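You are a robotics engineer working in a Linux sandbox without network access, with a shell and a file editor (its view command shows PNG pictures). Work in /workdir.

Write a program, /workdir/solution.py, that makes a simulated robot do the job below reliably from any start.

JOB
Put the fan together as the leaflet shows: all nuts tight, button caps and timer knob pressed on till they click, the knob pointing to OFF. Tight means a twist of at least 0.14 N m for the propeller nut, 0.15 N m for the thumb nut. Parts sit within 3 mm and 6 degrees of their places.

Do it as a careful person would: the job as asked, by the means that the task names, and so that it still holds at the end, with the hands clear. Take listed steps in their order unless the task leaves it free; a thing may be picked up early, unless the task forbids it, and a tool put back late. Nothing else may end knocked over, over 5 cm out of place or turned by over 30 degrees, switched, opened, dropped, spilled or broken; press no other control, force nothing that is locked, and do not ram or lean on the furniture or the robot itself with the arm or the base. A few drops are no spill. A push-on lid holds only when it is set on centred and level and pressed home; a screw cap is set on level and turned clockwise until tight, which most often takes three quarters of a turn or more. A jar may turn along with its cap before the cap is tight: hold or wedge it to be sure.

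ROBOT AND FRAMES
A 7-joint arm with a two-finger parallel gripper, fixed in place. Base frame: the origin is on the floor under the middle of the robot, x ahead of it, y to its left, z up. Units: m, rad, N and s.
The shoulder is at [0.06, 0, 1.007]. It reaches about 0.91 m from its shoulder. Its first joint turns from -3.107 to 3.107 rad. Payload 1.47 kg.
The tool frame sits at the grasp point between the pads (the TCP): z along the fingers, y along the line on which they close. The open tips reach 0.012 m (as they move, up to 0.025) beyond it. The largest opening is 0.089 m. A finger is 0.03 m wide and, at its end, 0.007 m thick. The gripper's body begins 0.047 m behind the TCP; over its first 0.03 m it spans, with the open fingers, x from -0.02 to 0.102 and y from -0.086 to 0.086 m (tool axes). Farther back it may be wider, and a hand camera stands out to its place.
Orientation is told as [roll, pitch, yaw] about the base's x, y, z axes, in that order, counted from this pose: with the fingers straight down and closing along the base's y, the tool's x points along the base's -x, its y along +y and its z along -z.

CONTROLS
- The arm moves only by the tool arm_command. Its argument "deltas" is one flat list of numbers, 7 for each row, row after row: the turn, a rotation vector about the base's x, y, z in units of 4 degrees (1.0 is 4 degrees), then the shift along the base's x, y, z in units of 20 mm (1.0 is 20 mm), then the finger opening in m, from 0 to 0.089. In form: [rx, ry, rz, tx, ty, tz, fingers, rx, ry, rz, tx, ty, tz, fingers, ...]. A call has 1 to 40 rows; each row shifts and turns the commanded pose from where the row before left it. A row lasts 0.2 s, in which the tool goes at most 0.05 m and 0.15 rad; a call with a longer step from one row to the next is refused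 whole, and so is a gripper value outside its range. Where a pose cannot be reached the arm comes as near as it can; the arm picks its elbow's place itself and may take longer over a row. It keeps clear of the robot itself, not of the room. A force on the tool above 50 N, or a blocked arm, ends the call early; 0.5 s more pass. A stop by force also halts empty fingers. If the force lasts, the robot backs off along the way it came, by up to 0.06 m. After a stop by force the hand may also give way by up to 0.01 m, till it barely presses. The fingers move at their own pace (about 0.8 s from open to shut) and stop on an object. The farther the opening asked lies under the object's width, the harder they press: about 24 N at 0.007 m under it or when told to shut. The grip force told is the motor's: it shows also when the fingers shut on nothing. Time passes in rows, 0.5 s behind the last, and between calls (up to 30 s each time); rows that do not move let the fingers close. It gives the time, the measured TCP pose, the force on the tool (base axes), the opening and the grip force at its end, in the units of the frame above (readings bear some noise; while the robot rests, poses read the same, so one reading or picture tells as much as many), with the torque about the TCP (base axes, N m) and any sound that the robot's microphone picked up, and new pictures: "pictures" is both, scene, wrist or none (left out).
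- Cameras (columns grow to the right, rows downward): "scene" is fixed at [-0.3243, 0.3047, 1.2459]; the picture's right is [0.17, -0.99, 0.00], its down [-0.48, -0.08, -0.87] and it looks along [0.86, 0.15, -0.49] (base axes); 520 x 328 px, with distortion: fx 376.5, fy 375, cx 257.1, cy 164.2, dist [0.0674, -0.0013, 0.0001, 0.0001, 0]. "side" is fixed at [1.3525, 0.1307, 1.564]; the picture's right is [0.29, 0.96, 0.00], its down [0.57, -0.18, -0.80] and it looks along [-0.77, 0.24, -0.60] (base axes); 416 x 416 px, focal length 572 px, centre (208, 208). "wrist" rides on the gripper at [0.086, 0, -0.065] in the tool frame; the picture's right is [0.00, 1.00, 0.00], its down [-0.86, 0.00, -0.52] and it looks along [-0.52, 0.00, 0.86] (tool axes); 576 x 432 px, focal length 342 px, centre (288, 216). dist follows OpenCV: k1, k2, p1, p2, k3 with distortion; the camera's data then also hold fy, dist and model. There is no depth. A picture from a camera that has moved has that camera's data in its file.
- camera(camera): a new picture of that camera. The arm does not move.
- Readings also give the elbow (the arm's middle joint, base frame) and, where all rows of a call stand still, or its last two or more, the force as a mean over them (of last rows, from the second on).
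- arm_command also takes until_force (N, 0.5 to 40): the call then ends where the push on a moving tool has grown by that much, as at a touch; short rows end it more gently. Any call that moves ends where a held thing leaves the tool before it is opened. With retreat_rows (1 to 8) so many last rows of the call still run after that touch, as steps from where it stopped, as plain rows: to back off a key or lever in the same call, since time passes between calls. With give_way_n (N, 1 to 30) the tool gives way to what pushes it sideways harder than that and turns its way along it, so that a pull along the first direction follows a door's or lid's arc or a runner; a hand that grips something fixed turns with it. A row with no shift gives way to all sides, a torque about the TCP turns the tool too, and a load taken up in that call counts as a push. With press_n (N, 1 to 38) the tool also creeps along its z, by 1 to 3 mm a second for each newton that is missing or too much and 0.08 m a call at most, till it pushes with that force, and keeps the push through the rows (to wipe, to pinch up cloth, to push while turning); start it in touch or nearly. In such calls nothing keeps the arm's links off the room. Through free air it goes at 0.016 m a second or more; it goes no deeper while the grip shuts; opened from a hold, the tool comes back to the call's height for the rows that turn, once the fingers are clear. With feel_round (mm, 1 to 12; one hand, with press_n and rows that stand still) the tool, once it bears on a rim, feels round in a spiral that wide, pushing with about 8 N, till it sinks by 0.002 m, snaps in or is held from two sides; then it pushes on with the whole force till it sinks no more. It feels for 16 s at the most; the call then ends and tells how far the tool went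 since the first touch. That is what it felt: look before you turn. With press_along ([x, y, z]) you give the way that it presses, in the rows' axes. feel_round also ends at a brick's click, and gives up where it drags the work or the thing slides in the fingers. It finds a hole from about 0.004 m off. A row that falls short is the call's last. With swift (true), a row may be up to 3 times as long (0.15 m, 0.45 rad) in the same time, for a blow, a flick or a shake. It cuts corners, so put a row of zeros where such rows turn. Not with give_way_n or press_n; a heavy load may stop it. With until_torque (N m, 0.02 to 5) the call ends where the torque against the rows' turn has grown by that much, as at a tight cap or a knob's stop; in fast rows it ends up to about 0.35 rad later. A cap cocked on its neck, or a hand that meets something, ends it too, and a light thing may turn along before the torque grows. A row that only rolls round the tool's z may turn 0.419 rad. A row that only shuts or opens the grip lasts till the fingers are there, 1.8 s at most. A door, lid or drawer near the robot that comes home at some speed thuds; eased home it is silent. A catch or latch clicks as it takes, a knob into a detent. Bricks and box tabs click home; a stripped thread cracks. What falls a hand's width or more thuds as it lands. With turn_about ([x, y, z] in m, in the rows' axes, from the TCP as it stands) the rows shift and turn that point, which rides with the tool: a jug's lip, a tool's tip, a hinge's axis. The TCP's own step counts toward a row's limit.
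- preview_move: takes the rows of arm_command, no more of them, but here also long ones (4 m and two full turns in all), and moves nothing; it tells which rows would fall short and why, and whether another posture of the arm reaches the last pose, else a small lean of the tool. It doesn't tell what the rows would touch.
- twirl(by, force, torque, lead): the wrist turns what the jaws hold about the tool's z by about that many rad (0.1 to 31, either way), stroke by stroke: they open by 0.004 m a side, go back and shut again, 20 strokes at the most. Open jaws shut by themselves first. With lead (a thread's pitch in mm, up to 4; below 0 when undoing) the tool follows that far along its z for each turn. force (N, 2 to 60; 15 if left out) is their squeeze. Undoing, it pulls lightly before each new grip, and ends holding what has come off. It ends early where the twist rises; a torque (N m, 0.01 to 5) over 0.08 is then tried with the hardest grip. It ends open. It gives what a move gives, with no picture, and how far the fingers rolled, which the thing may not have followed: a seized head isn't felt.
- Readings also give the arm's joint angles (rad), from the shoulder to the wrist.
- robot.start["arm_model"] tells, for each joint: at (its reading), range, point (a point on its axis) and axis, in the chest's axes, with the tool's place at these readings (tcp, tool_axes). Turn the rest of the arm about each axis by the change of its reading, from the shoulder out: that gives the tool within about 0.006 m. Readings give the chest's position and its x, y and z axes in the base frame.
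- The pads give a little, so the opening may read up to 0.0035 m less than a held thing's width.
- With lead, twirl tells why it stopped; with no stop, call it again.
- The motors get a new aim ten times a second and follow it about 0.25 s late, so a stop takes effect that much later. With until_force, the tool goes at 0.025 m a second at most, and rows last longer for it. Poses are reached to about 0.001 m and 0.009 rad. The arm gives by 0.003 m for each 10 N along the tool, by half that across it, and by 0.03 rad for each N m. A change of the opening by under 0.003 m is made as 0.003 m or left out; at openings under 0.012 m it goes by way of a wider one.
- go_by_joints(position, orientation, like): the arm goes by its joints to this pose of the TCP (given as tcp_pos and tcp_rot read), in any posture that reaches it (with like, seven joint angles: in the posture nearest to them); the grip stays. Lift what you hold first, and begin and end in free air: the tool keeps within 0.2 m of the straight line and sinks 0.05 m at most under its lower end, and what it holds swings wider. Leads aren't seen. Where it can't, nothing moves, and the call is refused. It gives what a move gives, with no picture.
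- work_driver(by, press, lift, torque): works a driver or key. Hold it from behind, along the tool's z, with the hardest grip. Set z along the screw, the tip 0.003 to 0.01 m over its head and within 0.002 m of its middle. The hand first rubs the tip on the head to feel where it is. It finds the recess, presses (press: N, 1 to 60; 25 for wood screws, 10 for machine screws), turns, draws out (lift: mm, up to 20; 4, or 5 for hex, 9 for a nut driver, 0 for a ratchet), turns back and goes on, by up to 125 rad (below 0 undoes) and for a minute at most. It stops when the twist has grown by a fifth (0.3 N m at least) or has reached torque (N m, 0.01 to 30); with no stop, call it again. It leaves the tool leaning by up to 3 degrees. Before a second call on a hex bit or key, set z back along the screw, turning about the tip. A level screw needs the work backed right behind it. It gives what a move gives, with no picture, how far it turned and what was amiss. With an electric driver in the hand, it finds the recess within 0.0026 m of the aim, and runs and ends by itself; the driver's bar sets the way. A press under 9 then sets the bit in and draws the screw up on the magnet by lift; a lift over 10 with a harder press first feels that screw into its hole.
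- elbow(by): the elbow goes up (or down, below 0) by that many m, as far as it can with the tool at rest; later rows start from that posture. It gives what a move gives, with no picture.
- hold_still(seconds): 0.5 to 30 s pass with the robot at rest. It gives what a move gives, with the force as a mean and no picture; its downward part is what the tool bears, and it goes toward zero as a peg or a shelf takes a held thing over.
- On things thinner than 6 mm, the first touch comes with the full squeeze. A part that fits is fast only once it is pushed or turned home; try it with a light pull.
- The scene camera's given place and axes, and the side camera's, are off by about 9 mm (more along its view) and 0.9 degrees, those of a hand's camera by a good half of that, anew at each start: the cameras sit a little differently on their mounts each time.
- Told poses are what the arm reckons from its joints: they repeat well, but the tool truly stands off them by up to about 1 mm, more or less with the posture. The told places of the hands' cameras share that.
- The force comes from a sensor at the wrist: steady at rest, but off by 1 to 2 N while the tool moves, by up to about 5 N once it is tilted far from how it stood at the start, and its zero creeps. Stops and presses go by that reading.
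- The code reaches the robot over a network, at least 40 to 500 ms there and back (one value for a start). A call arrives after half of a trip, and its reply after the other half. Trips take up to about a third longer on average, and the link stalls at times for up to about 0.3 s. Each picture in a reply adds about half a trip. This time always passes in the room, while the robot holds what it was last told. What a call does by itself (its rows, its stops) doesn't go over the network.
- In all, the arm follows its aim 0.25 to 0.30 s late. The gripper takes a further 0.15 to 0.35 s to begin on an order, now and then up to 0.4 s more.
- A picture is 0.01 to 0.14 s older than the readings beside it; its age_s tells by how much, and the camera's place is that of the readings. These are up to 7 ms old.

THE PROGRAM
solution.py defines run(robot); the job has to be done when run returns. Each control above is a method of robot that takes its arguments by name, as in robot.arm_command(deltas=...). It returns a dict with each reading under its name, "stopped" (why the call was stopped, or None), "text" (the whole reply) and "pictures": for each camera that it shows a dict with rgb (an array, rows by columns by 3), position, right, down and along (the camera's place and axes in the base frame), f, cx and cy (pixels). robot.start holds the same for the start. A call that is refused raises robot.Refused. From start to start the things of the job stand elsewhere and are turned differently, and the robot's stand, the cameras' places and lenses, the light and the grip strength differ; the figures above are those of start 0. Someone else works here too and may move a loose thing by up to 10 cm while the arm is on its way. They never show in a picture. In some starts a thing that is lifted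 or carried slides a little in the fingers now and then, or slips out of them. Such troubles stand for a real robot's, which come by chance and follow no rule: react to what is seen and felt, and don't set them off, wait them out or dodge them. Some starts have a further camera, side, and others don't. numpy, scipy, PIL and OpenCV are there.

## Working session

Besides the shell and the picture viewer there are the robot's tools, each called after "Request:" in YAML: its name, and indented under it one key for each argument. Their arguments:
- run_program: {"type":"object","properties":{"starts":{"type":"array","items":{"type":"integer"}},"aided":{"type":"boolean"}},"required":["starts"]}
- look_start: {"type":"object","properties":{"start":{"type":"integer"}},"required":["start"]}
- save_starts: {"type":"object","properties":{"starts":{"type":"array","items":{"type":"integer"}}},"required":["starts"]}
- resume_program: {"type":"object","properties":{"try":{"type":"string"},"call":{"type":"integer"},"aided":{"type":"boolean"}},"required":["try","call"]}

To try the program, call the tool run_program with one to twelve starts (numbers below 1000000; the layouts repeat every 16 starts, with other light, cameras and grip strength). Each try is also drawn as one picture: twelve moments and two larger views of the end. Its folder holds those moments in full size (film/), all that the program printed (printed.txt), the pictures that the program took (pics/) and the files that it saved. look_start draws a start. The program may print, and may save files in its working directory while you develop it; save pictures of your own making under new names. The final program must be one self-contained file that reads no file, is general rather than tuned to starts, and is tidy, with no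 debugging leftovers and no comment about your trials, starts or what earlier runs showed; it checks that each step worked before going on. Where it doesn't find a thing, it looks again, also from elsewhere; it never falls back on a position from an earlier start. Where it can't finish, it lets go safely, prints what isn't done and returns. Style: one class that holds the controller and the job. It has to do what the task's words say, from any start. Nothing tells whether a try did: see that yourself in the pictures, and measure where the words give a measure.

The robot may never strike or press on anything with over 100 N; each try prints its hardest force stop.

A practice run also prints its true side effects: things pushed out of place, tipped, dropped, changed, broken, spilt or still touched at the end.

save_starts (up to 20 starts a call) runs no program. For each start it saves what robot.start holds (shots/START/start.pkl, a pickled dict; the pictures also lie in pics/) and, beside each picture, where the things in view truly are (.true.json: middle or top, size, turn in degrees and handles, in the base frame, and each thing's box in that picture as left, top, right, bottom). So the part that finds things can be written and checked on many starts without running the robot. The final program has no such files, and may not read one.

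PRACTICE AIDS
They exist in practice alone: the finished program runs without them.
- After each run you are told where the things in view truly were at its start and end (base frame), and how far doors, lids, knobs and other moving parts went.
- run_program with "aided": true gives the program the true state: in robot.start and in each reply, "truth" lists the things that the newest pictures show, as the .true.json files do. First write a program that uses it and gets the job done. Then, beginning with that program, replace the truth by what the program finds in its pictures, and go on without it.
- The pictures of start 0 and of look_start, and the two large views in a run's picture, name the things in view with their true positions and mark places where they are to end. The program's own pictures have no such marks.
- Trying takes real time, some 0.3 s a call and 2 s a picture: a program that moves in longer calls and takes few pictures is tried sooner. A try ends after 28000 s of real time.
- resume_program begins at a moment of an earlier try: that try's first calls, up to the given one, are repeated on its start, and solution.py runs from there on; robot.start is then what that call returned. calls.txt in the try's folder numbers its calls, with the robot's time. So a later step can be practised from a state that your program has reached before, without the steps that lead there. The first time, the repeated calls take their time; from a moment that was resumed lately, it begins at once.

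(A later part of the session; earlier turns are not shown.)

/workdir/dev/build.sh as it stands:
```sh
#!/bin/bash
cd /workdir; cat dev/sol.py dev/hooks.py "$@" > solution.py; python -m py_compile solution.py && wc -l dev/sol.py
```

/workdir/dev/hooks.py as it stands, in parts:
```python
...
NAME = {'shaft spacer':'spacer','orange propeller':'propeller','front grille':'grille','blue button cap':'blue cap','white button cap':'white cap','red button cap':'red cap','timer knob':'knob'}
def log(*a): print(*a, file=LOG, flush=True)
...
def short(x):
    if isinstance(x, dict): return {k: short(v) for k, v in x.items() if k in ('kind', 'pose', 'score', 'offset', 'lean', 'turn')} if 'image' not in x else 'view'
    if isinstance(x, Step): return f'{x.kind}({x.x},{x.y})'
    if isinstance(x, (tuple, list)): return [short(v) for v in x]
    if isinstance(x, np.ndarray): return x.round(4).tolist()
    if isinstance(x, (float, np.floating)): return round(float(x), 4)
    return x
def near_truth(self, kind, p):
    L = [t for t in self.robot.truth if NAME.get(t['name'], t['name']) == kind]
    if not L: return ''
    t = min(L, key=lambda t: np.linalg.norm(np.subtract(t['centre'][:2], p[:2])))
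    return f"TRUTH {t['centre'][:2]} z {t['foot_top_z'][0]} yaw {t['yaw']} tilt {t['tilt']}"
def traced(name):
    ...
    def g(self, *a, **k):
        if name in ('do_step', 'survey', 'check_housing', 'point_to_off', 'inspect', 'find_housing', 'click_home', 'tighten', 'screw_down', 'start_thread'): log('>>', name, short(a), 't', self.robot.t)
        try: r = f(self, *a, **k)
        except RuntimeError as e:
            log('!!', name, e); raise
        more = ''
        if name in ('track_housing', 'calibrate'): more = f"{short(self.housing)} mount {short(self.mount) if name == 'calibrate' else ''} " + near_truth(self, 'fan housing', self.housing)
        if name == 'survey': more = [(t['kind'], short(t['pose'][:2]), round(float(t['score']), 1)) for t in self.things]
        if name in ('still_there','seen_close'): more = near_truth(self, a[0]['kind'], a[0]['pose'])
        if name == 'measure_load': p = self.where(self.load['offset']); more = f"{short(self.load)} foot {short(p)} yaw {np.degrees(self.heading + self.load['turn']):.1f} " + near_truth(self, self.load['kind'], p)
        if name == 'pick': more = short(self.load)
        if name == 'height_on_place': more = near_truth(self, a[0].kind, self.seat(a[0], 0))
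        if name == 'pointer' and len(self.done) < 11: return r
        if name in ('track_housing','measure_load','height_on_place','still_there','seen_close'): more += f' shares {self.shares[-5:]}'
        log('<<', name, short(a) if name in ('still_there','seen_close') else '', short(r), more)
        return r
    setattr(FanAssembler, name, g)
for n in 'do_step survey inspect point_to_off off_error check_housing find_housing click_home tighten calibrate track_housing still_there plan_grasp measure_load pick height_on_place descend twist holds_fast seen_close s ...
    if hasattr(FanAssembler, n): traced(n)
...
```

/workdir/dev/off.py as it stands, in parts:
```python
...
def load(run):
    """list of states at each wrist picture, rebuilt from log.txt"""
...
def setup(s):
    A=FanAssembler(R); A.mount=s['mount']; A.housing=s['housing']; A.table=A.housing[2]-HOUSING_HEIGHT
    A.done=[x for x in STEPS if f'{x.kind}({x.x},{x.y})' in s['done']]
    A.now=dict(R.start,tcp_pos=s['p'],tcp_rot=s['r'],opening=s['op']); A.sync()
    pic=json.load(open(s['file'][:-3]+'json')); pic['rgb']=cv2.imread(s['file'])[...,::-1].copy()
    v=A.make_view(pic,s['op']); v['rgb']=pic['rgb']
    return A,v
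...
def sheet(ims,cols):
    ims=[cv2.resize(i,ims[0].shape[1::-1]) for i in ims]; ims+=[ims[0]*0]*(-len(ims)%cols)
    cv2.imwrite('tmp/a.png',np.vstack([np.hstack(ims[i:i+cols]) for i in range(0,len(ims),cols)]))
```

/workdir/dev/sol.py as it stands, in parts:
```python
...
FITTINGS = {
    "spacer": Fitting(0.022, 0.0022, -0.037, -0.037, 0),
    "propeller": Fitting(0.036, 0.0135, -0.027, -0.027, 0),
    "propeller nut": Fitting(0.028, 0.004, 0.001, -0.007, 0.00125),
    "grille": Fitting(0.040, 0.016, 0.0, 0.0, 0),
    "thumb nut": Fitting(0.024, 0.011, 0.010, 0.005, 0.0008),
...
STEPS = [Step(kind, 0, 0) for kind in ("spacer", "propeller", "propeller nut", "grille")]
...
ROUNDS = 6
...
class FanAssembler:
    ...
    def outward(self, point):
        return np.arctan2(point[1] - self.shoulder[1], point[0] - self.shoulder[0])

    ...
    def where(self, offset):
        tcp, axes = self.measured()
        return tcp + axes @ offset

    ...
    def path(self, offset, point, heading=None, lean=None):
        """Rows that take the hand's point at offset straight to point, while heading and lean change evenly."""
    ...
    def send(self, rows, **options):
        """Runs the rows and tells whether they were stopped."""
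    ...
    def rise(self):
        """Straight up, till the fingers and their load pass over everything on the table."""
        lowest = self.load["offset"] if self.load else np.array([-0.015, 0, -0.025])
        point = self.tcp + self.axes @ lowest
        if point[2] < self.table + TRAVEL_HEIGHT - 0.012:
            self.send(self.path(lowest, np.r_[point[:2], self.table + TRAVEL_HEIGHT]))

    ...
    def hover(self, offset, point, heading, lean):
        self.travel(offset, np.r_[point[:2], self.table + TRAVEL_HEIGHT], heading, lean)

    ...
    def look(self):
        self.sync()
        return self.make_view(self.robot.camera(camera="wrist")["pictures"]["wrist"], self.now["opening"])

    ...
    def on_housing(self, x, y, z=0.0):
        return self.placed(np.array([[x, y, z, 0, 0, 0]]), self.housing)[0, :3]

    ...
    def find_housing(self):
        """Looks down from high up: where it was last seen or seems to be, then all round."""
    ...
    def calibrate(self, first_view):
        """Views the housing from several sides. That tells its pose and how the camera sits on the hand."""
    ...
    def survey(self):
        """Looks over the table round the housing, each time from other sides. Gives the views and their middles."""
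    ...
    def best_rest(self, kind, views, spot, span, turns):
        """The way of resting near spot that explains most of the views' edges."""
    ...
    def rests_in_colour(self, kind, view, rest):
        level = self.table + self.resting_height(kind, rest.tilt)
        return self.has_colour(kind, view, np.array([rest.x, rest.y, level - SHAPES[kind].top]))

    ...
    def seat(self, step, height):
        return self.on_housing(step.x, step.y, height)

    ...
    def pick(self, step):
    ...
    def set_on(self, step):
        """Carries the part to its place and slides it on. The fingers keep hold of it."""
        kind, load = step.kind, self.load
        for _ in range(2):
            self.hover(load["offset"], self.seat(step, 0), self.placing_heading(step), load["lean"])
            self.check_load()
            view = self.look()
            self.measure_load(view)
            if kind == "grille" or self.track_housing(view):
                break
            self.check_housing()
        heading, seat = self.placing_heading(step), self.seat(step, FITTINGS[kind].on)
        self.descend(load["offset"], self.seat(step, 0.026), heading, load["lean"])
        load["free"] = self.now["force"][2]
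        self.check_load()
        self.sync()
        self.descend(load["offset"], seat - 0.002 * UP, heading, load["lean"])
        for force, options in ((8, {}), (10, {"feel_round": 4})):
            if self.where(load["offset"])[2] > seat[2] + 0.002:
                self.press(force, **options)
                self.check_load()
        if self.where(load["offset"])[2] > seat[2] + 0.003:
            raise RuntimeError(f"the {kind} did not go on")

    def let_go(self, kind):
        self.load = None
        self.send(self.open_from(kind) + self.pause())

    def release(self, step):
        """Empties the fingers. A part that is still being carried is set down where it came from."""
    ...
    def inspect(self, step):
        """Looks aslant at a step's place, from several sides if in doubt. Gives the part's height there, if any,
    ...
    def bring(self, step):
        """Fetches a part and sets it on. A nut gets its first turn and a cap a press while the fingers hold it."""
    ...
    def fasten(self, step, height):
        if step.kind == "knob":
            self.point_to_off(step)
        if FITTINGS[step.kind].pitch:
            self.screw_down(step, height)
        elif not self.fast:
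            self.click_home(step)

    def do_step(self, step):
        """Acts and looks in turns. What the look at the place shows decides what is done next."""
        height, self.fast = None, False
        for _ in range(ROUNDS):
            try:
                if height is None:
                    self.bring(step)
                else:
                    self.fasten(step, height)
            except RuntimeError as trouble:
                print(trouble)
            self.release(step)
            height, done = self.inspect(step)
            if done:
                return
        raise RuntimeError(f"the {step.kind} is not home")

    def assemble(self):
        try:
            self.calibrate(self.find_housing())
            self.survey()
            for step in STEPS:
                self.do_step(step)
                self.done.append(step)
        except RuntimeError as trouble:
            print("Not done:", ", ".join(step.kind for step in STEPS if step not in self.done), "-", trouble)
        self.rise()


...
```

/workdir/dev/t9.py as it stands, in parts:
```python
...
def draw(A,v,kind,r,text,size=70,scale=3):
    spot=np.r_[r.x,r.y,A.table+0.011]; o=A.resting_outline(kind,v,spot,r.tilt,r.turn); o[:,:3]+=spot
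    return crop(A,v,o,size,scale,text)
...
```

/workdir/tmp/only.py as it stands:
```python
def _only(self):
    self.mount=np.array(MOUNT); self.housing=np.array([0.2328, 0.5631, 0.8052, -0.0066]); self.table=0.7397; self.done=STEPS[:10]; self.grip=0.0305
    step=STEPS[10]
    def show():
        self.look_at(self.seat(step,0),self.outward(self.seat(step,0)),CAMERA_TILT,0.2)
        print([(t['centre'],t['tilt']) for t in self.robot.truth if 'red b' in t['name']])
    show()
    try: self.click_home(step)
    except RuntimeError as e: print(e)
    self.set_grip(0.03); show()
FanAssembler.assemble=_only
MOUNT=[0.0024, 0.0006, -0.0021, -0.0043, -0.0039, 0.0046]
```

Request:
resume_program:
  try: "039_start102"
  call: 374
  aided: true

```text
start 102: the program ran to its end; ended at 979 s after 11 calls; force stops 0; side effects: none; picture: runs/043_start102/film.png
truly, at the start (base frame, m): shaft spacer middle [0.137, 0.401, 0.745], turned 101.0 degrees; orange propeller middle [0.572, 0.403, 0.75], turned 165.0 degrees; front grille middle [0.5, 0.613, 0.757], turned 0.0 degrees; propeller nut middle [0.274, 0.368, 0.748], turned 6.0 degrees; thumb nut middle [0.298, 0.424, 0.751], turned 11.0 degrees; thumb nut middle [0.172, 0.444, 0.751], turned -7.0 degrees; thumb nut middle [0.448, 0.492, 0.751], turned -12.0 degrees; thumb nut middle [0.242, 0.416, 0.751], turned 114.0 degrees; red button cap middle [0.321, 0.349, 0.747], turned 169.0 degrees; white button cap middle [0.11, 0.545, 0.747], turned 156.0 degrees; blue button cap middle [0.086, 0.49, 0.747], turned -91.0 degrees; timer knob middle [0.383, 0.346, 0.749], turned 111.0 degrees; fan housing middle [0.263, 0.565, 0.781], turned 0.0 degrees; smoke cap middle [0.04, 0.49, 0.754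], turned 0.0 degrees; glass chimney middle [0.045, 0.63, 0.802], turned 0.0 degrees; filler cap middle [-0.005, 0.41, 0.748], turned 0.0 degrees
truly, at the end (base frame, m): shaft spacer middle [0.234, 0.564, 0.773], turned 95.0 degrees; orange propeller middle [0.233, 0.562, 0.788], turned -161.0 degrees; front grille middle [0.233, 0.564, 0.823], turned 0.0 degrees; propeller nut middle [0.234, 0.564, 0.806], turned 180.0 degrees; thumb nut middle [0.304, 0.492, 0.821], turned 113.0 degrees; thumb nut middle [0.305, 0.634, 0.821], turned 88.0 degrees; thumb nut middle [0.163, 0.635, 0.821], turned 117.0 degrees; thumb nut middle [0.162, 0.493, 0.821], turned -133.0 degrees; red button cap middle [0.35, 0.565, 0.816], turned -175.0 degrees; white button cap middle [0.349, 0.53, 0.816], turned 56.0 degrees; blue button cap middle [0.349, 0.495, 0.816], turned 149.0 degrees; timer knob middle [0.383, 0.346, 0.749], turned 111.0 degrees; fan housing middle [0.261, 0.564, 0.781], turned 0.0 degrees; leaflet middle [0.335, 0.796, 0.873], turned 0.0 degrees; glass chimney middle [0.045, 0.63, 0.802], turned 0.0 degrees; smoke cap middle [0.04, 0.49, 0.754], turned 0.0 degrees
[([0.35, 0.567, 0.82], 18)]
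[([0.35, 0.565, 0.816], 0)]
done 10 sim 978.8 real 19
```

```bash
cd /workdir && python - <<'E'
s=open('dev/sol.py').read()
old=s[s.index("        height, self.fast = None, False\n        for _ in range(ROUNDS):"):s.index("    def assemble(self)")]
new='''        height, self.fast = None, False
        for _ in range(ROUNDS):
            brought = False
            try:
                if height is None:
                    self.bring(step)
                    brought = True
                else:
                    self.fasten(step, height)
            except RuntimeError as trouble:
                print(trouble)
            self.release(step)
            height, done = self.inspect(step)
            if done:
                return
            if brought and height is None:
                height = FITTINGS[step.kind].on
        raise RuntimeError(f"the {step.kind} is not home")

'''
s=s.replace(old,new)
s=s.replace('''"""Acts and looks in turns. What the look at the place shows decides what is done next."""''','''"""Acts and looks in turns. What the look at the place shows decides what is done next.
        A part that was just let go there but is not recognised may sit cocked; fastening sets it straight."""''')
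s=s.replace('''        if self.where(load["offset"])[2] > seat[2] + 0.003:
''','''        if not -0.015 < self.where(load["offset"])[2] - seat[2] < 0.003:
''')
open('dev/sol.py','w').write(s)
h=open('dev/hooks.py').read()
h=h.replace("'screw_down', 'start_thread'): log","'screw_down', 'start_thread', 'stand_up', 'turn_up'): log").replace("screw_down start_thread'.split()","screw_down start_thread suspects study stand_up turn_up'.split()")
h=h.replace("        if name == 'pick':","        if name == 'study': more = near_truth(self, a[0], a[1] if r is None else r[-2:])\n        if name == 'pick':")
h=h.replace("        log('<<', name,","        if name == 'survey': r, r0 = None, r\n        log('<<', name,").replace("short(r), more)\n        return r","short(r), more)\n        return r0 if name == 'survey' else r")
open('dev/hooks.py','w').write(h)
E
cat > tmp/rec.py <<'E'
def _recover(self):
    self.calibrate(self.find_housing()); self.survey()
    for step in [STEPS[i] for i in (0,2,4,5,6,7,8,9,10,11)]:
        log('>> STEP',step.kind); t0=self.robot.t; ok=False
        for k in range(3):
            try: self.pick(step); ok=True; break
            except RuntimeError as e: print('[',e,']',end=' '); self.release(step)
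        if not ok: continue
        L=self.load; self.look(); p=self.where(L['offset'])
        T=[t for t in self.robot.truth if NAME.get(t['name'],t['name'])==step.kind and t['centre'][2]>0.85]
        print(step.kind,[t['tilt'] for t in T],round(self.robot.t-t0),end='; ')
        a=len(self.__dict__.setdefault('away',[]))*0.63; self.away.append(1); spot=self.on_housing(0.05*np.cos(a),0.05*np.sin(a),0.005)
        try: self.hover(L['offset'],spot,self.outward(spot),0.2); self.send(self.path(L['offset'],spot))
        except RuntimeError: pass
        self.let_go(step.kind)
    self.rise()
E
cp tmp/rec.py tmp/only.py; echo "FanAssembler.assemble=_recover" >> tmp/only.py; dev/build.sh tmp/only.py; for r in runs/033*; do echo $r $(tail -1 $r/calls.txt); done
```

```text
1215 dev/sol.py
runs/033_start16 248 566.8 s camera
runs/033_start18 154 281.2 s camera
runs/033_start19 159 318.1 s camera
runs/033_start21 166 317.9 s camera
runs/033_start22 170 338.8 s camera
runs/033_start27 164 328.9 s camera
```

Request:
resume_program:
  try: "033_start27"
  call: 163
  aided: true

```text
start 27: the program ran to its end; ended at 2094 s after 822 calls; force stops 0; side effects: none; picture: runs/044_start27/film.png
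truly, at the start (base frame, m): shaft spacer middle [0.193, 0.37, 0.745], turned -50.0 degrees; orange propeller middle [0.672, 0.401, 0.75], turned -86.0 degrees; front grille middle [0.63, 0.611, 0.757], turned 0.0 degrees; propeller nut middle [0.491, 0.386, 0.748], turned 84.0 degrees; thumb nut middle [0.428, 0.423, 0.751], turned 105.0 degrees; thumb nut middle [0.369, 0.401, 0.751], turned -115.0 degrees; thumb nut middle [0.139, 0.332, 0.751], turned 176.0 degrees; thumb nut middle [0.137, 0.558, 0.751], turned 63.0 degrees; red button cap middle [0.531, 0.491, 0.747], turned 150.0 degrees; white button cap middle [0.496, 0.446, 0.747], turned -107.0 degrees; blue button cap middle [0.207, 0.433, 0.747], turned -43.0 degrees; timer knob middle [0.273, 0.438, 0.749], turned -95.0 degrees
truly, at the end (base frame, m): shaft spacer middle [0.395, 0.579, 0.749], turned -63.0 degrees; orange propeller middle [0.672, 0.401, 0.75], turned -86.0 degrees; front grille middle [0.63, 0.611, 0.757], turned 0.0 degrees; propeller nut middle [0.375, 0.597, 0.752], turned 127.0 degrees; thumb nut middle [0.285, 0.596, 0.756], turned -177.0 degrees; thumb nut middle [0.325, 0.625, 0.756], turned -115.0 degrees; thumb nut middle [0.147, 0.067, 0.057], turned 50.0 degrees; thumb nut middle [0.297, 0.588, 0.765], turned -65.0 degrees; red button cap middle [0.314, 0.529, 0.753], turned -57.0 degrees; white button cap middle [0.288, 0.573, 0.753], turned 138.0 degrees; blue button cap middle [0.118, 0.468, 0.747], turned 24.0 degrees; timer knob middle [0.217, 0.446, 0.756], turned -115.0 degrees; leaflet middle [0.435, 0.794, 0.873], turned 0.0 degrees; fan housing middle [0.361, 0.566, 0.781], turned 0.0 degrees
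spacer [0] 18; propeller nut [0] 17; thumb nut [0] 16; thumb nut [0] 138; [ the thumb nut was not found ] [ the thumb nut was not found ] thumb nut [0] 272; [ the thumb nut was not found ] [ the thumb nut was not found ] [ the thumb nut was not found ] [ the blue cap could not be picked up ] [ the blue cap could not be picked up ] [ the blue cap could not be picked up ] white cap [0] 19; red cap [0] 19; [ the fallen knob is out of reach ] [ the fallen knob is out of reach ] [ the fallen knob is out of reach ] done 0 sim 2093.5 real 2366
```

```bash
cd /workdir; grep -n "STEP\|suspects\|study\|turn_up\|stand_up\|reach\|heard\|STOP" runs/044_start27/log.txt | grep -v ">> stand_up\|stretched" | tr -d "'" | sed -E 's/ J \[.*\]//' | cut -c1-210 | head -90
```

```text
32:>> STEP spacer
51:>> STEP propeller nut
71:>> STEP thumb nut
91:>> STEP thumb nut
106:<< suspects  [[0.4754, 0.4497], [0.0257, 0.4582], [0.1077, 0.5402]] 
116:<< study  [16.464, 0.5857, 1.17, 5.4978, 0.4754, 0.4487] TRUTH [0.471, 0.453] z 0.731 yaw -2.0 tilt 67
117:>> turn_up [thumb nut, [16.464, 0.5857, 1.17, 5.4978, 0.4754, 0.4487]] t 502.9
124:  #87 530.7 5 {until_force: 4} p [0.485, 0.3987, 0.7688] r [0.005, 1.002, -0.951] F [-1.6, -0.6, 1.8] T -0.23 op 0.0231 20.6 STOP stopped in row 5: the force on the tool changed by as much a 
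128:<< turn_up  [0.4727, 0.416] 
137:<< study  [20.8871, 0.6717, 0.0, 0.0, 0.4747, 0.412] TRUTH [0.475, 0.411] z 0.74 yaw 148.0 tilt 0
138:<< stand_up  True 
151:  #104 565.0 4  p [0.4743, 0.4111, 0.9215] r [-0.002, 0.15, -2.36] F [0.2, 0.1, -0.4] T 0.02 op 0.0147 0.0 STOP stopped in row 4: the held thing left the tool; the commande heard: thud
171:>> STEP thumb nut
186:<< suspects  [[0.1504, 0.448], [0.0697, 0.6182], [0.1818, 0.4712]] 
199:<< study  None TRUTH [0.115, 0.427] z 0.735 yaw -104.0 tilt 90
200:<< stand_up  False 
210:<< study  None TRUTH [0.115, 0.427] z 0.735 yaw -104.0 tilt 90
211:<< stand_up  False 
221:<< study  None TRUTH [0.115, 0.427] z 0.735 yaw -104.0 tilt 90
222:<< stand_up  False 
237:<< suspects  [[-0.0512, 0.6572], [0.1217, 0.4252], [0.0247, 0.4582]] 
247:<< study  None TRUTH [0.115, 0.427] z 0.735 yaw -104.0 tilt 90
248:<< stand_up  False 
258:<< study  [21.1558, 0.6196, 1.5708, 6.0214, 0.1207, 0.4262] TRUTH [0.115, 0.427] z 0.735 yaw -104.0 tilt 90
259:>> turn_up [thumb nut, [21.1558, 0.6196, 1.5708, 6.0214, 0.1207, 0.4262]] t 750.2
261:  #184 761.2 5 {until_force: 4} p [0.1279, 0.4249, 0.7766] r [-0.002, -0.295, 2.88] F [-0.1, -0.2, 1.0] T 0.0 op 0.0361 0.0 STOP stopped in row 5: the force on the tool changed by as much a 
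266:  #188 777.8 5 {until_force: 4} p [0.2495, 0.3657, 0.7706] r [-0.002, 1.0, -0.606] F [-1.6, -1.0, 2.6] T -0.24 op 0.0231 18.2 STOP stopped in row 5: the force on the tool changed by as much a 
270:<< turn_up  [0.2324, 0.3776] 
282:<< study  None TRUTH [0.237, 0.374] z 0.74 yaw 78.0 tilt 0
283:<< stand_up  False 
293:<< study  None TRUTH [0.237, 0.374] z 0.74 yaw 78.0 tilt 0
294:<< stand_up  False 
327:>> STEP thumb nut
342:<< suspects  [[0.1504, 0.448], [0.1818, 0.4712], [0.1447, 0.5792]] 
355:<< study  None TRUTH [0.285, 0.596] z 0.739 yaw -177.0 tilt 90
356:<< stand_up  False 
366:<< study  None TRUTH [0.285, 0.596] z 0.739 yaw -177.0 tilt 90
367:<< stand_up  False 
377:<< study  None TRUTH [0.285, 0.596] z 0.739 yaw -177.0 tilt 90
378:<< stand_up  False 
393:<< suspects  [[0.0678, 0.4722], [-0.0133, 0.4192], [0.0697, 0.6182]] 
403:<< study  None TRUTH [0.285, 0.596] z 0.739 yaw -177.0 tilt 90
404:<< stand_up  False 
417:<< study  None TRUTH [0.285, 0.596] z 0.739 yaw -177.0 tilt 90
418:<< stand_up  False 
428:<< study  None TRUTH [0.285, 0.596] z 0.739 yaw -177.0 tilt 90
429:<< stand_up  False 
444:<< suspects  [[-0.0123, 0.4572], [0.1834, 0.416], [0.1077, 0.5402]] 
454:<< study  None TRUTH [0.285, 0.596] z 0.739 yaw -177.0 tilt 90
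455:<< stand_up  False 
466:<< study  None TRUTH [0.285, 0.596] z 0.739 yaw -177.0 tilt 90
467:<< stand_up  False 
477:<< study  None TRUTH [0.285, 0.596] z 0.739 yaw -177.0 tilt 90
478:<< stand_up  False 
480:>> STEP blue cap
493:<< study  None TRUTH [0.118, 0.468] z 0.74 yaw 24.0 tilt 180
494:<< stand_up  False 
521:<< study  None TRUTH [0.118, 0.468] z 0.74 yaw 24.0 tilt 180
522:<< stand_up  False 
549:<< study  None TRUTH [0.118, 0.468] z 0.74 yaw 24.0 tilt 180
550:<< stand_up  False 
580:<< study  None TRUTH [0.118, 0.468] z 0.74 yaw 24.0 tilt 180
581:<< stand_up  False 
608:<< study  None TRUTH [0.118, 0.468] z 0.74 yaw 24.0 tilt 180
609:<< stand_up  False 
636:<< study  None TRUTH [0.118, 0.468] z 0.74 yaw 24.0 tilt 180
637:<< stand_up  False 
665:<< study  None TRUTH [0.118, 0.468] z 0.74 yaw 24.0 tilt 180
666:<< stand_up  False 
696:<< study  None TRUTH [0.118, 0.468] z 0.74 yaw 24.0 tilt 180
697:<< stand_up  False 
724:<< study  None TRUTH [0.118, 0.468] z 0.74 yaw 24.0 tilt 180
725:<< stand_up  False 
752:<< study  None TRUTH [0.118, 0.468] z 0.74 yaw 24.0 tilt 180
753:<< stand_up  False 
780:<< study  None TRUTH [0.118, 0.468] z 0.74 yaw 24.0 tilt 180
781:<< stand_up  False 
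811:<< study  None TRUTH [0.118, 0.468] z 0.74 yaw 24.0 tilt 180
812:<< stand_up  False 
840:<< study  None TRUTH [0.118, 0.468] z 0.74 yaw 24.0 tilt 180
841:<< stand_up  False 
868:<< study  None TRUTH [0.118, 0.468] z 0.74 yaw 24.0 tilt 180
869:<< stand_up  False 
899:<< study  None TRUTH [0.118, 0.468] z 0.74 yaw 24.0 tilt 180
900:<< stand_up  False 
927:<< study  None TRUTH [0.118, 0.468] z 0.74 yaw 24.0 tilt 180
928:<< stand_up  False 
955:<< study  None TRUTH [0.118, 0.468] z 0.74 yaw 24.0 tilt 180
956:<< stand_up  False 
983:<< study  None TRUTH [0.118, 0.468] z 0.74 yaw 24.0 tilt 180
```

```bash
cd /workdir && cat > dev/t13.py <<'E'
exec(open('dev/t9.py').read().split("if __name__")[0])
run=glob.glob('runs/*'+sys.argv[1])[-1]; S=load(run); L=open(run+'/log.txt').read().split('\n'); ims=[]
for ln in map(int,sys.argv[2:]):
    ns=[int(l.split()[0][1:]) for l in L[:ln] if 'picture' in l][-3:]
    head=[l for l in L[:ln] if l.startswith('>> stand_up') or l.startswith('<< turn_up')]
    kind=eval([l for l in head if 'stand_up' in l][-1][12:].split(' t ')[0])[0]
    spot=np.array(eval(head[-1][12:].split(' t ')[0])[1] if 'stand_up' in head[-1] else eval(head[-1][11:])); span=0.015 if 'stand_up' in head[-1] else 0.045
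    V=[]
    for n in ns:
        A,v=setup(S[n]); V.append(v); r=A.best_rest(kind,V,spot,span,48); spot,span=np.array(r[-2:]),0.012
        ims.append(draw(A,v,kind,r,f'{ln} {kind[:5]} t{np.degrees(r.tilt):.0f} s{r.share:.2f} c{A.rests_in_colour(kind,V[0],r):d}',110,2))
sheet(ims,6)
E
python dev/t13.py 044_start27 116 137 199 210 221 247 258 282 293 493; grep -n "study" runs/044_start27/log.txt | tail -3 | cut -c1-150; grep -n "STEP" runs/044_start27/log.txt
```

```text
1056:<< study  [3.4274, 0.4597, 1.5708, 2.618, 0.6124, 0.561] TRUTH [0.217, 0.446] z 0.734 yaw -115.0 tilt 81
1090:<< study  [18.2868, 0.6476, 1.5708, 4.1888, 0.6604, 0.666] TRUTH [0.217, 0.446] z 0.734 yaw -115.0 tilt 81
1125:<< study  [21.9635, 0.6605, 1.5708, 0.7854, 0.6734, 0.656] TRUTH [0.217, 0.446] z 0.734 yaw -115.0 tilt 81
32:>> STEP spacer
51:>> STEP propeller nut
71:>> STEP thumb nut
91:>> STEP thumb nut
171:>> STEP thumb nut
327:>> STEP thumb nut
480:>> STEP blue cap
987:>> STEP white cap
1006:>> STEP red cap
1027:>> STEP knob
```

View /workdir/tmp/a.png

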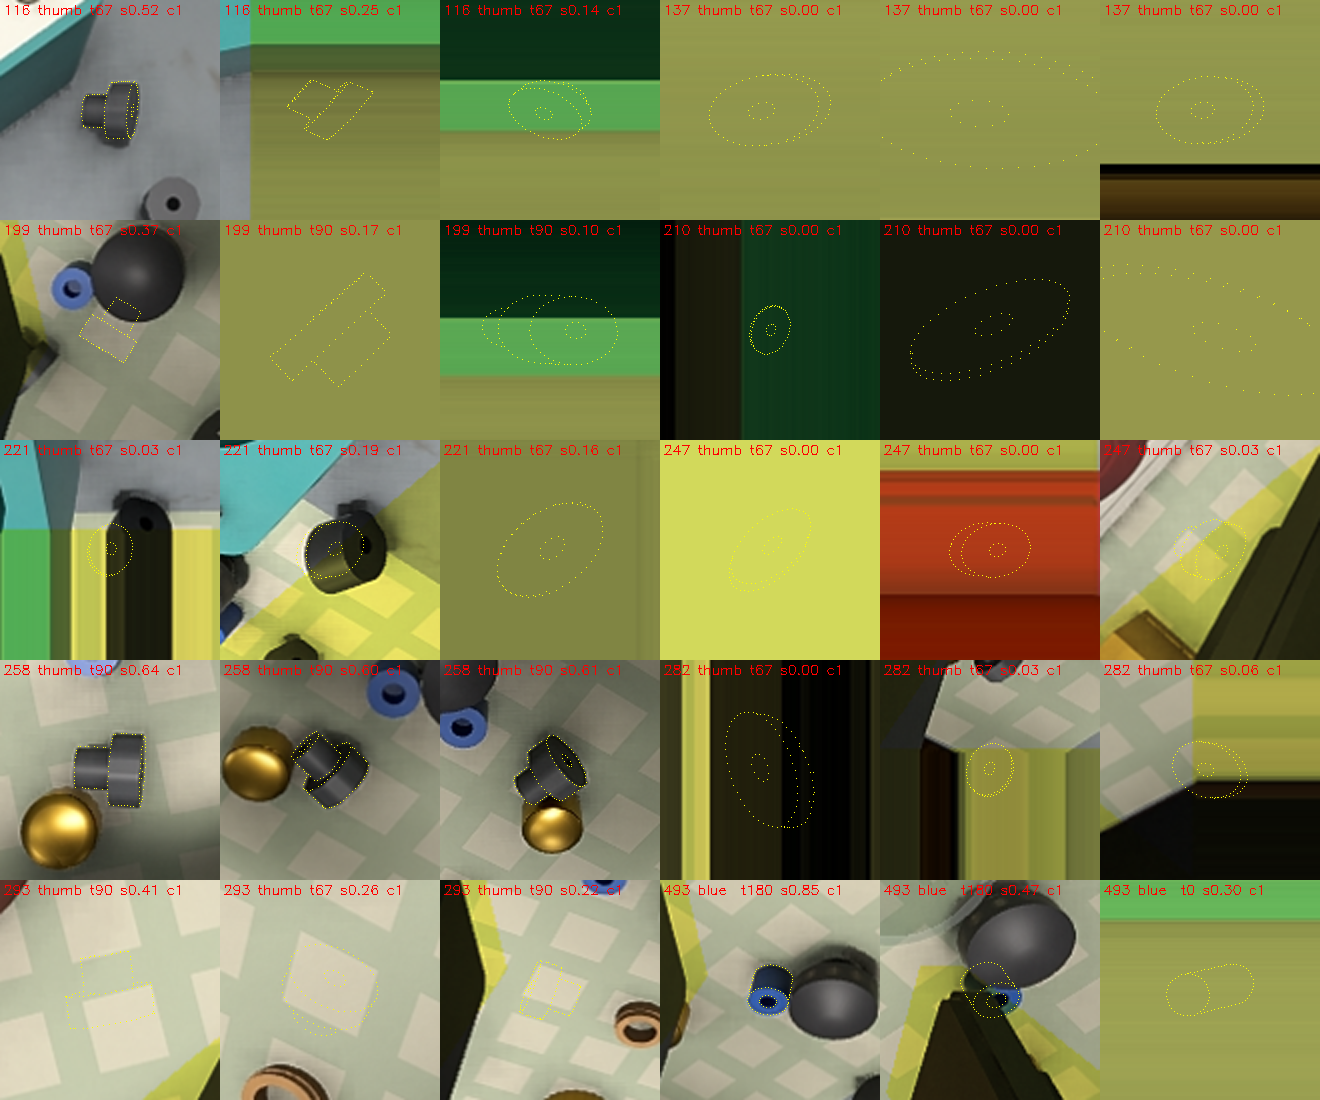

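```bash
cd /workdir && ls runs/044_start27/pics/*.png | wc -l; grep -c picture runs/044_start27/log.txt; ls runs/044_start27/pics/*.png | xargs -n1 basename | tr '\n' ' ' | sed 's/_wrist.png//g' | cut -c1-700; echo; grep picture runs/044_start27/log.txt | awk '{print $1}' | tr '\n' ' ' | cut -c1-600; echo; sed -n 106,116p runs/044_start27/log.txt | cut -c1-300;  sed -n 270,282p runs/044_start27/log.txt | cut -c1-300; sed -n 484,493p runs/044_start27/log.txt | cut -c1-300
```

```text
305
305
1000 1003 1005 1007 1009 1011 1017 1022 1026 1029 1031 1033 1035 1037 1042 1047 1052 199_scene.png 201 203 205 209 211 214 217 219 222 224 226 228 231 235 241 244 248 254 257 261 268 270 273 275 277 281 284 286 298 301 304 306 308 314 316 321 328 330 332 334 336 340 343 348 351 354 356 360 363 365 368 370 372 374 376 380 383 385 388 391 393 405 408 413 417 420 422 425 427 429 431 433 435 438 442 449 451 453 455 457 461 464 469 472 475 477 480 483 485 489 491 493 495 497 500 504 506 509 515 517 520 523 525 528 530 532 535 537 540 543 545 549 552 554 558 561 563 565 568 571 573 576 578 580 582 584 586 589 593 595 598 600 602 604 606 608 611 614 616 619 621 623 625 628 630 633 636 641 644 646 6

#1 #3 #5 #7 #10 #12 #15 #18 #20 #22 #24 #26 #28 #30 #34 #40 #42 #46 #52 #54 #58 #65 #67 #69 #71 #73 #76 #79 #81 #92 #95 #97 #99 #101 #107 #109 #113 #120 #122 #124 #126 #128 #131 #134 #139 #142 #145 #147 #150 #153 #155 #158 #160 #162 #164 #166 #169 #172 #174 #177 #180 #182 #193 #196 #201 #204 #207 #209 #212 #214 #216 #218 #220 #222 #224 #228 #235 #237 #239 #241 #243 #246 #249 #254 #257 #260 #262 #265 #268 #270 #273 #275 #277 #279 #281 #284 #287 #289 #292 #298 #300 #303 #306 #308 #311 #313 #315 #317 #319 #322 #325 #327 #331 #334 #336 #339 #342 #344 #346 #349 #352 #354 #357 #359 #361 #363 #365 #3

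<< suspects  [[0.4754, 0.4497], [0.0257, 0.4582], [0.1077, 0.5402]] 
>> stand_up ['thumb nut', [0.4754, 0.4497]] t 462.6
  #74 490.4 2  p [0.1653, 0.555, 0.9583] r [-0.002, 0.546, -1.012] F [-0.8, -0.2, 0.4] T -0.08 op 0.0889 0.1 J [0.73, 0.13, 0.56, 2.08, 0.56, 0.66, -1.25]  
  #75 493.8 13  p [0.4483, 0.4192, 0.8745] r [0.003, 0.551, -2.316] F [-0.2, -0.3, -1.2] T 0.02 op 0.0889 0.0 J [0.87, 0.23, -0.04, 2.3, 0.04, 0.06, -0.03]  
  #76 picture
  #77 495.5 1  p [0.4482, 0.4185, 0.9128] r [0.003, 0.551, -2.316] F [-0.3, -0.4, -1.0] T 0.03 op 0.0889 0.1 J [0.88, 0.14, -0.05, 2.28, 0.02, 0.17, -0.01]  
  #78 498.1 9  p [0.473, 0.4893, 0.8994] r [0.0, 0.044, -1.517] F [-0.1, -0.1, -0.5] T 0.02 op 0.0889 0.1 J [0.78, 0.62, 0.11, 1.38, -0.04, 1.11, -0.74]  
  #79 picture
  #80 502.9 14  p [0.5165, 0.4497, 0.8994] r [-0.004, 0.05, -3.114] F [0.1, 0.1, -0.6] T 0.02 op 0.0889 0.1 J [0.96, 0.62, -0.23, 1.39, 0.12, 1.1, 0.69]  
  #81 picture
<< study  [16.464, 0.5857, 1.17, 5.4978, 0.4754, 0.4487] TRUTH [0.471, 0.453] z 0.731 yaw -2.0 tilt 67
<< turn_up  [0.2324, 0.3776] 
  #191 784.2 2  p [0.2491, 0.3658, 0.9095] r [0.002, 1.0, -0.604] F [-1.6, -0.7, 1.8] T -0.22 op 0.0889 0.0 J [2.39, -1.44, -1.56, 2.32, -0.52, 1.02, -1.3]  
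  #192 787.6 13  p [0.216, 0.3404, 0.873] r [-0.002, 0.543, -1.997] F [-0.3, -0.2, -0.6] T 0.0 op 0.0889 0.1 J [1.3, -0.38, -0.35, 2.94, -0.71, 0.03, 0.5]  
  #193 picture
  #194 789.6 1  p [0.2157, 0.3409, 0.9145] r [0.004, 0.546, -1.995] F [-0.3, -0.1, -0.1] T 0.0 op 0.0889 0.0 J [1.42, -0.57, -0.41, 2.91, -0.62, 0.26, 0.43]  
  #195 792.5 10  p [0.173, 0.4544, 0.8998] r [0.002, 0.047, -1.077] F [0.0, -0.2, 0.0] T 0.02 op 0.0889 0.1 J [2.29, 0.09, -0.99, 2.19, 0.14, 0.87, -0.85]  
  #196 picture
  #197 797.2 14  p [0.2374, 0.4346, 0.8985] r [-0.004, 0.054, -2.693] F [0.2, 0.1, -0.4] T 0.02 op 0.0889 0.0 J [2.52, 0.25, -1.38, 2.19, 0.28, 0.88, 0.54]  
  #198 798.4 2  p [0.2368, 0.4345, 0.9588] r [0.003, 0.052, -2.691] F [-0.1, 0.6, -0.1] T 0.01 op 0.0889 0.0 J [2.83, 0.19, -1.69, 2.09, 0.18, 1.04, 0.61]  
  #199 802.0 0 {'position': [0.2368, 0.4345, 0.9588], 'orientation': [0.003, 0.052, -2.691], 'like': [0.38375978564936575, 0.2, 0.8, 2.093, 0.2, 1.04, 0.7351671320595725]} p [0.2362, 0.434, 0.9588] r [0.002, 0.052, -2.686] F [0.3, 0.1, -0.4] T 0.02 op 0.0889 0.1 J [1.12, -0.02, 0.08, 2.1, -0.04, 1.0
  #200 803.3 3  p [0.2377, 0.4351, 0.8984] r [0.002, 0.05, -2.697] F [0.1, 0.4, 0.0] T 0.02 op 0.0889 0.1 J [1.11, 0.06, 0.09, 2.19, -0.05, 0.86, 0.79]  
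  #201 picture
<< study  None TRUTH [0.237, 0.374] z 0.74 yaw 78.0 tilt 0
>> stand_up ['blue cap', [0.1177, 0.4677]] t 1139.7
  #347 1142.4 2  p [0.1178, 0.4677, 0.915] r [0.006, 0.0, -2.391] F [-0.4, -0.1, 0.1] T 0.01 op 0.0889 0.0 J [0.25, 0.2, 1.25, 2.11, -0.23, 0.98, 0.87]  
  #348 1144.8 8  p [0.1132, 0.4283, 0.8735] r [0.0, 0.544, -1.689] F [-0.6, 0.0, 0.1] T -0.05 op 0.0889 0.0 J [1.0, -0.18, 0.61, 2.74, 0.79, 0.02, -0.61]  
  #349 picture
  #350 1146.5 1  p [0.1136, 0.4279, 0.9139] r [0.0, 0.544, -1.691] F [-0.5, -0.2, 0.4] T -0.03 op 0.0889 0.1 J [0.92, -0.35, 0.63, 2.72, 0.71, 0.21, -0.52]  
  #351 1149.1 9  p [0.0939, 0.4994, 0.8994] r [-0.001, 0.051, -0.904] F [-0.3, -0.1, 0.3] T 0.01 op 0.0889 0.0 J [0.87, 0.19, 0.65, 2.07, -0.1, 0.89, -0.67]  
  #352 picture
  #353 1153.7 14  p [0.1507, 0.492, 0.8997] r [-0.002, 0.051, -2.494] F [-0.1, 0.0, 0.0] T 0.01 op 0.0889 0.1 J [0.98, 0.17, 0.44, 2.07, -0.14, 0.89, 0.85]  
  #354 picture
<< study  None TRUTH [0.118, 0.468] z 0.74 yaw 24.0 tilt 180
```

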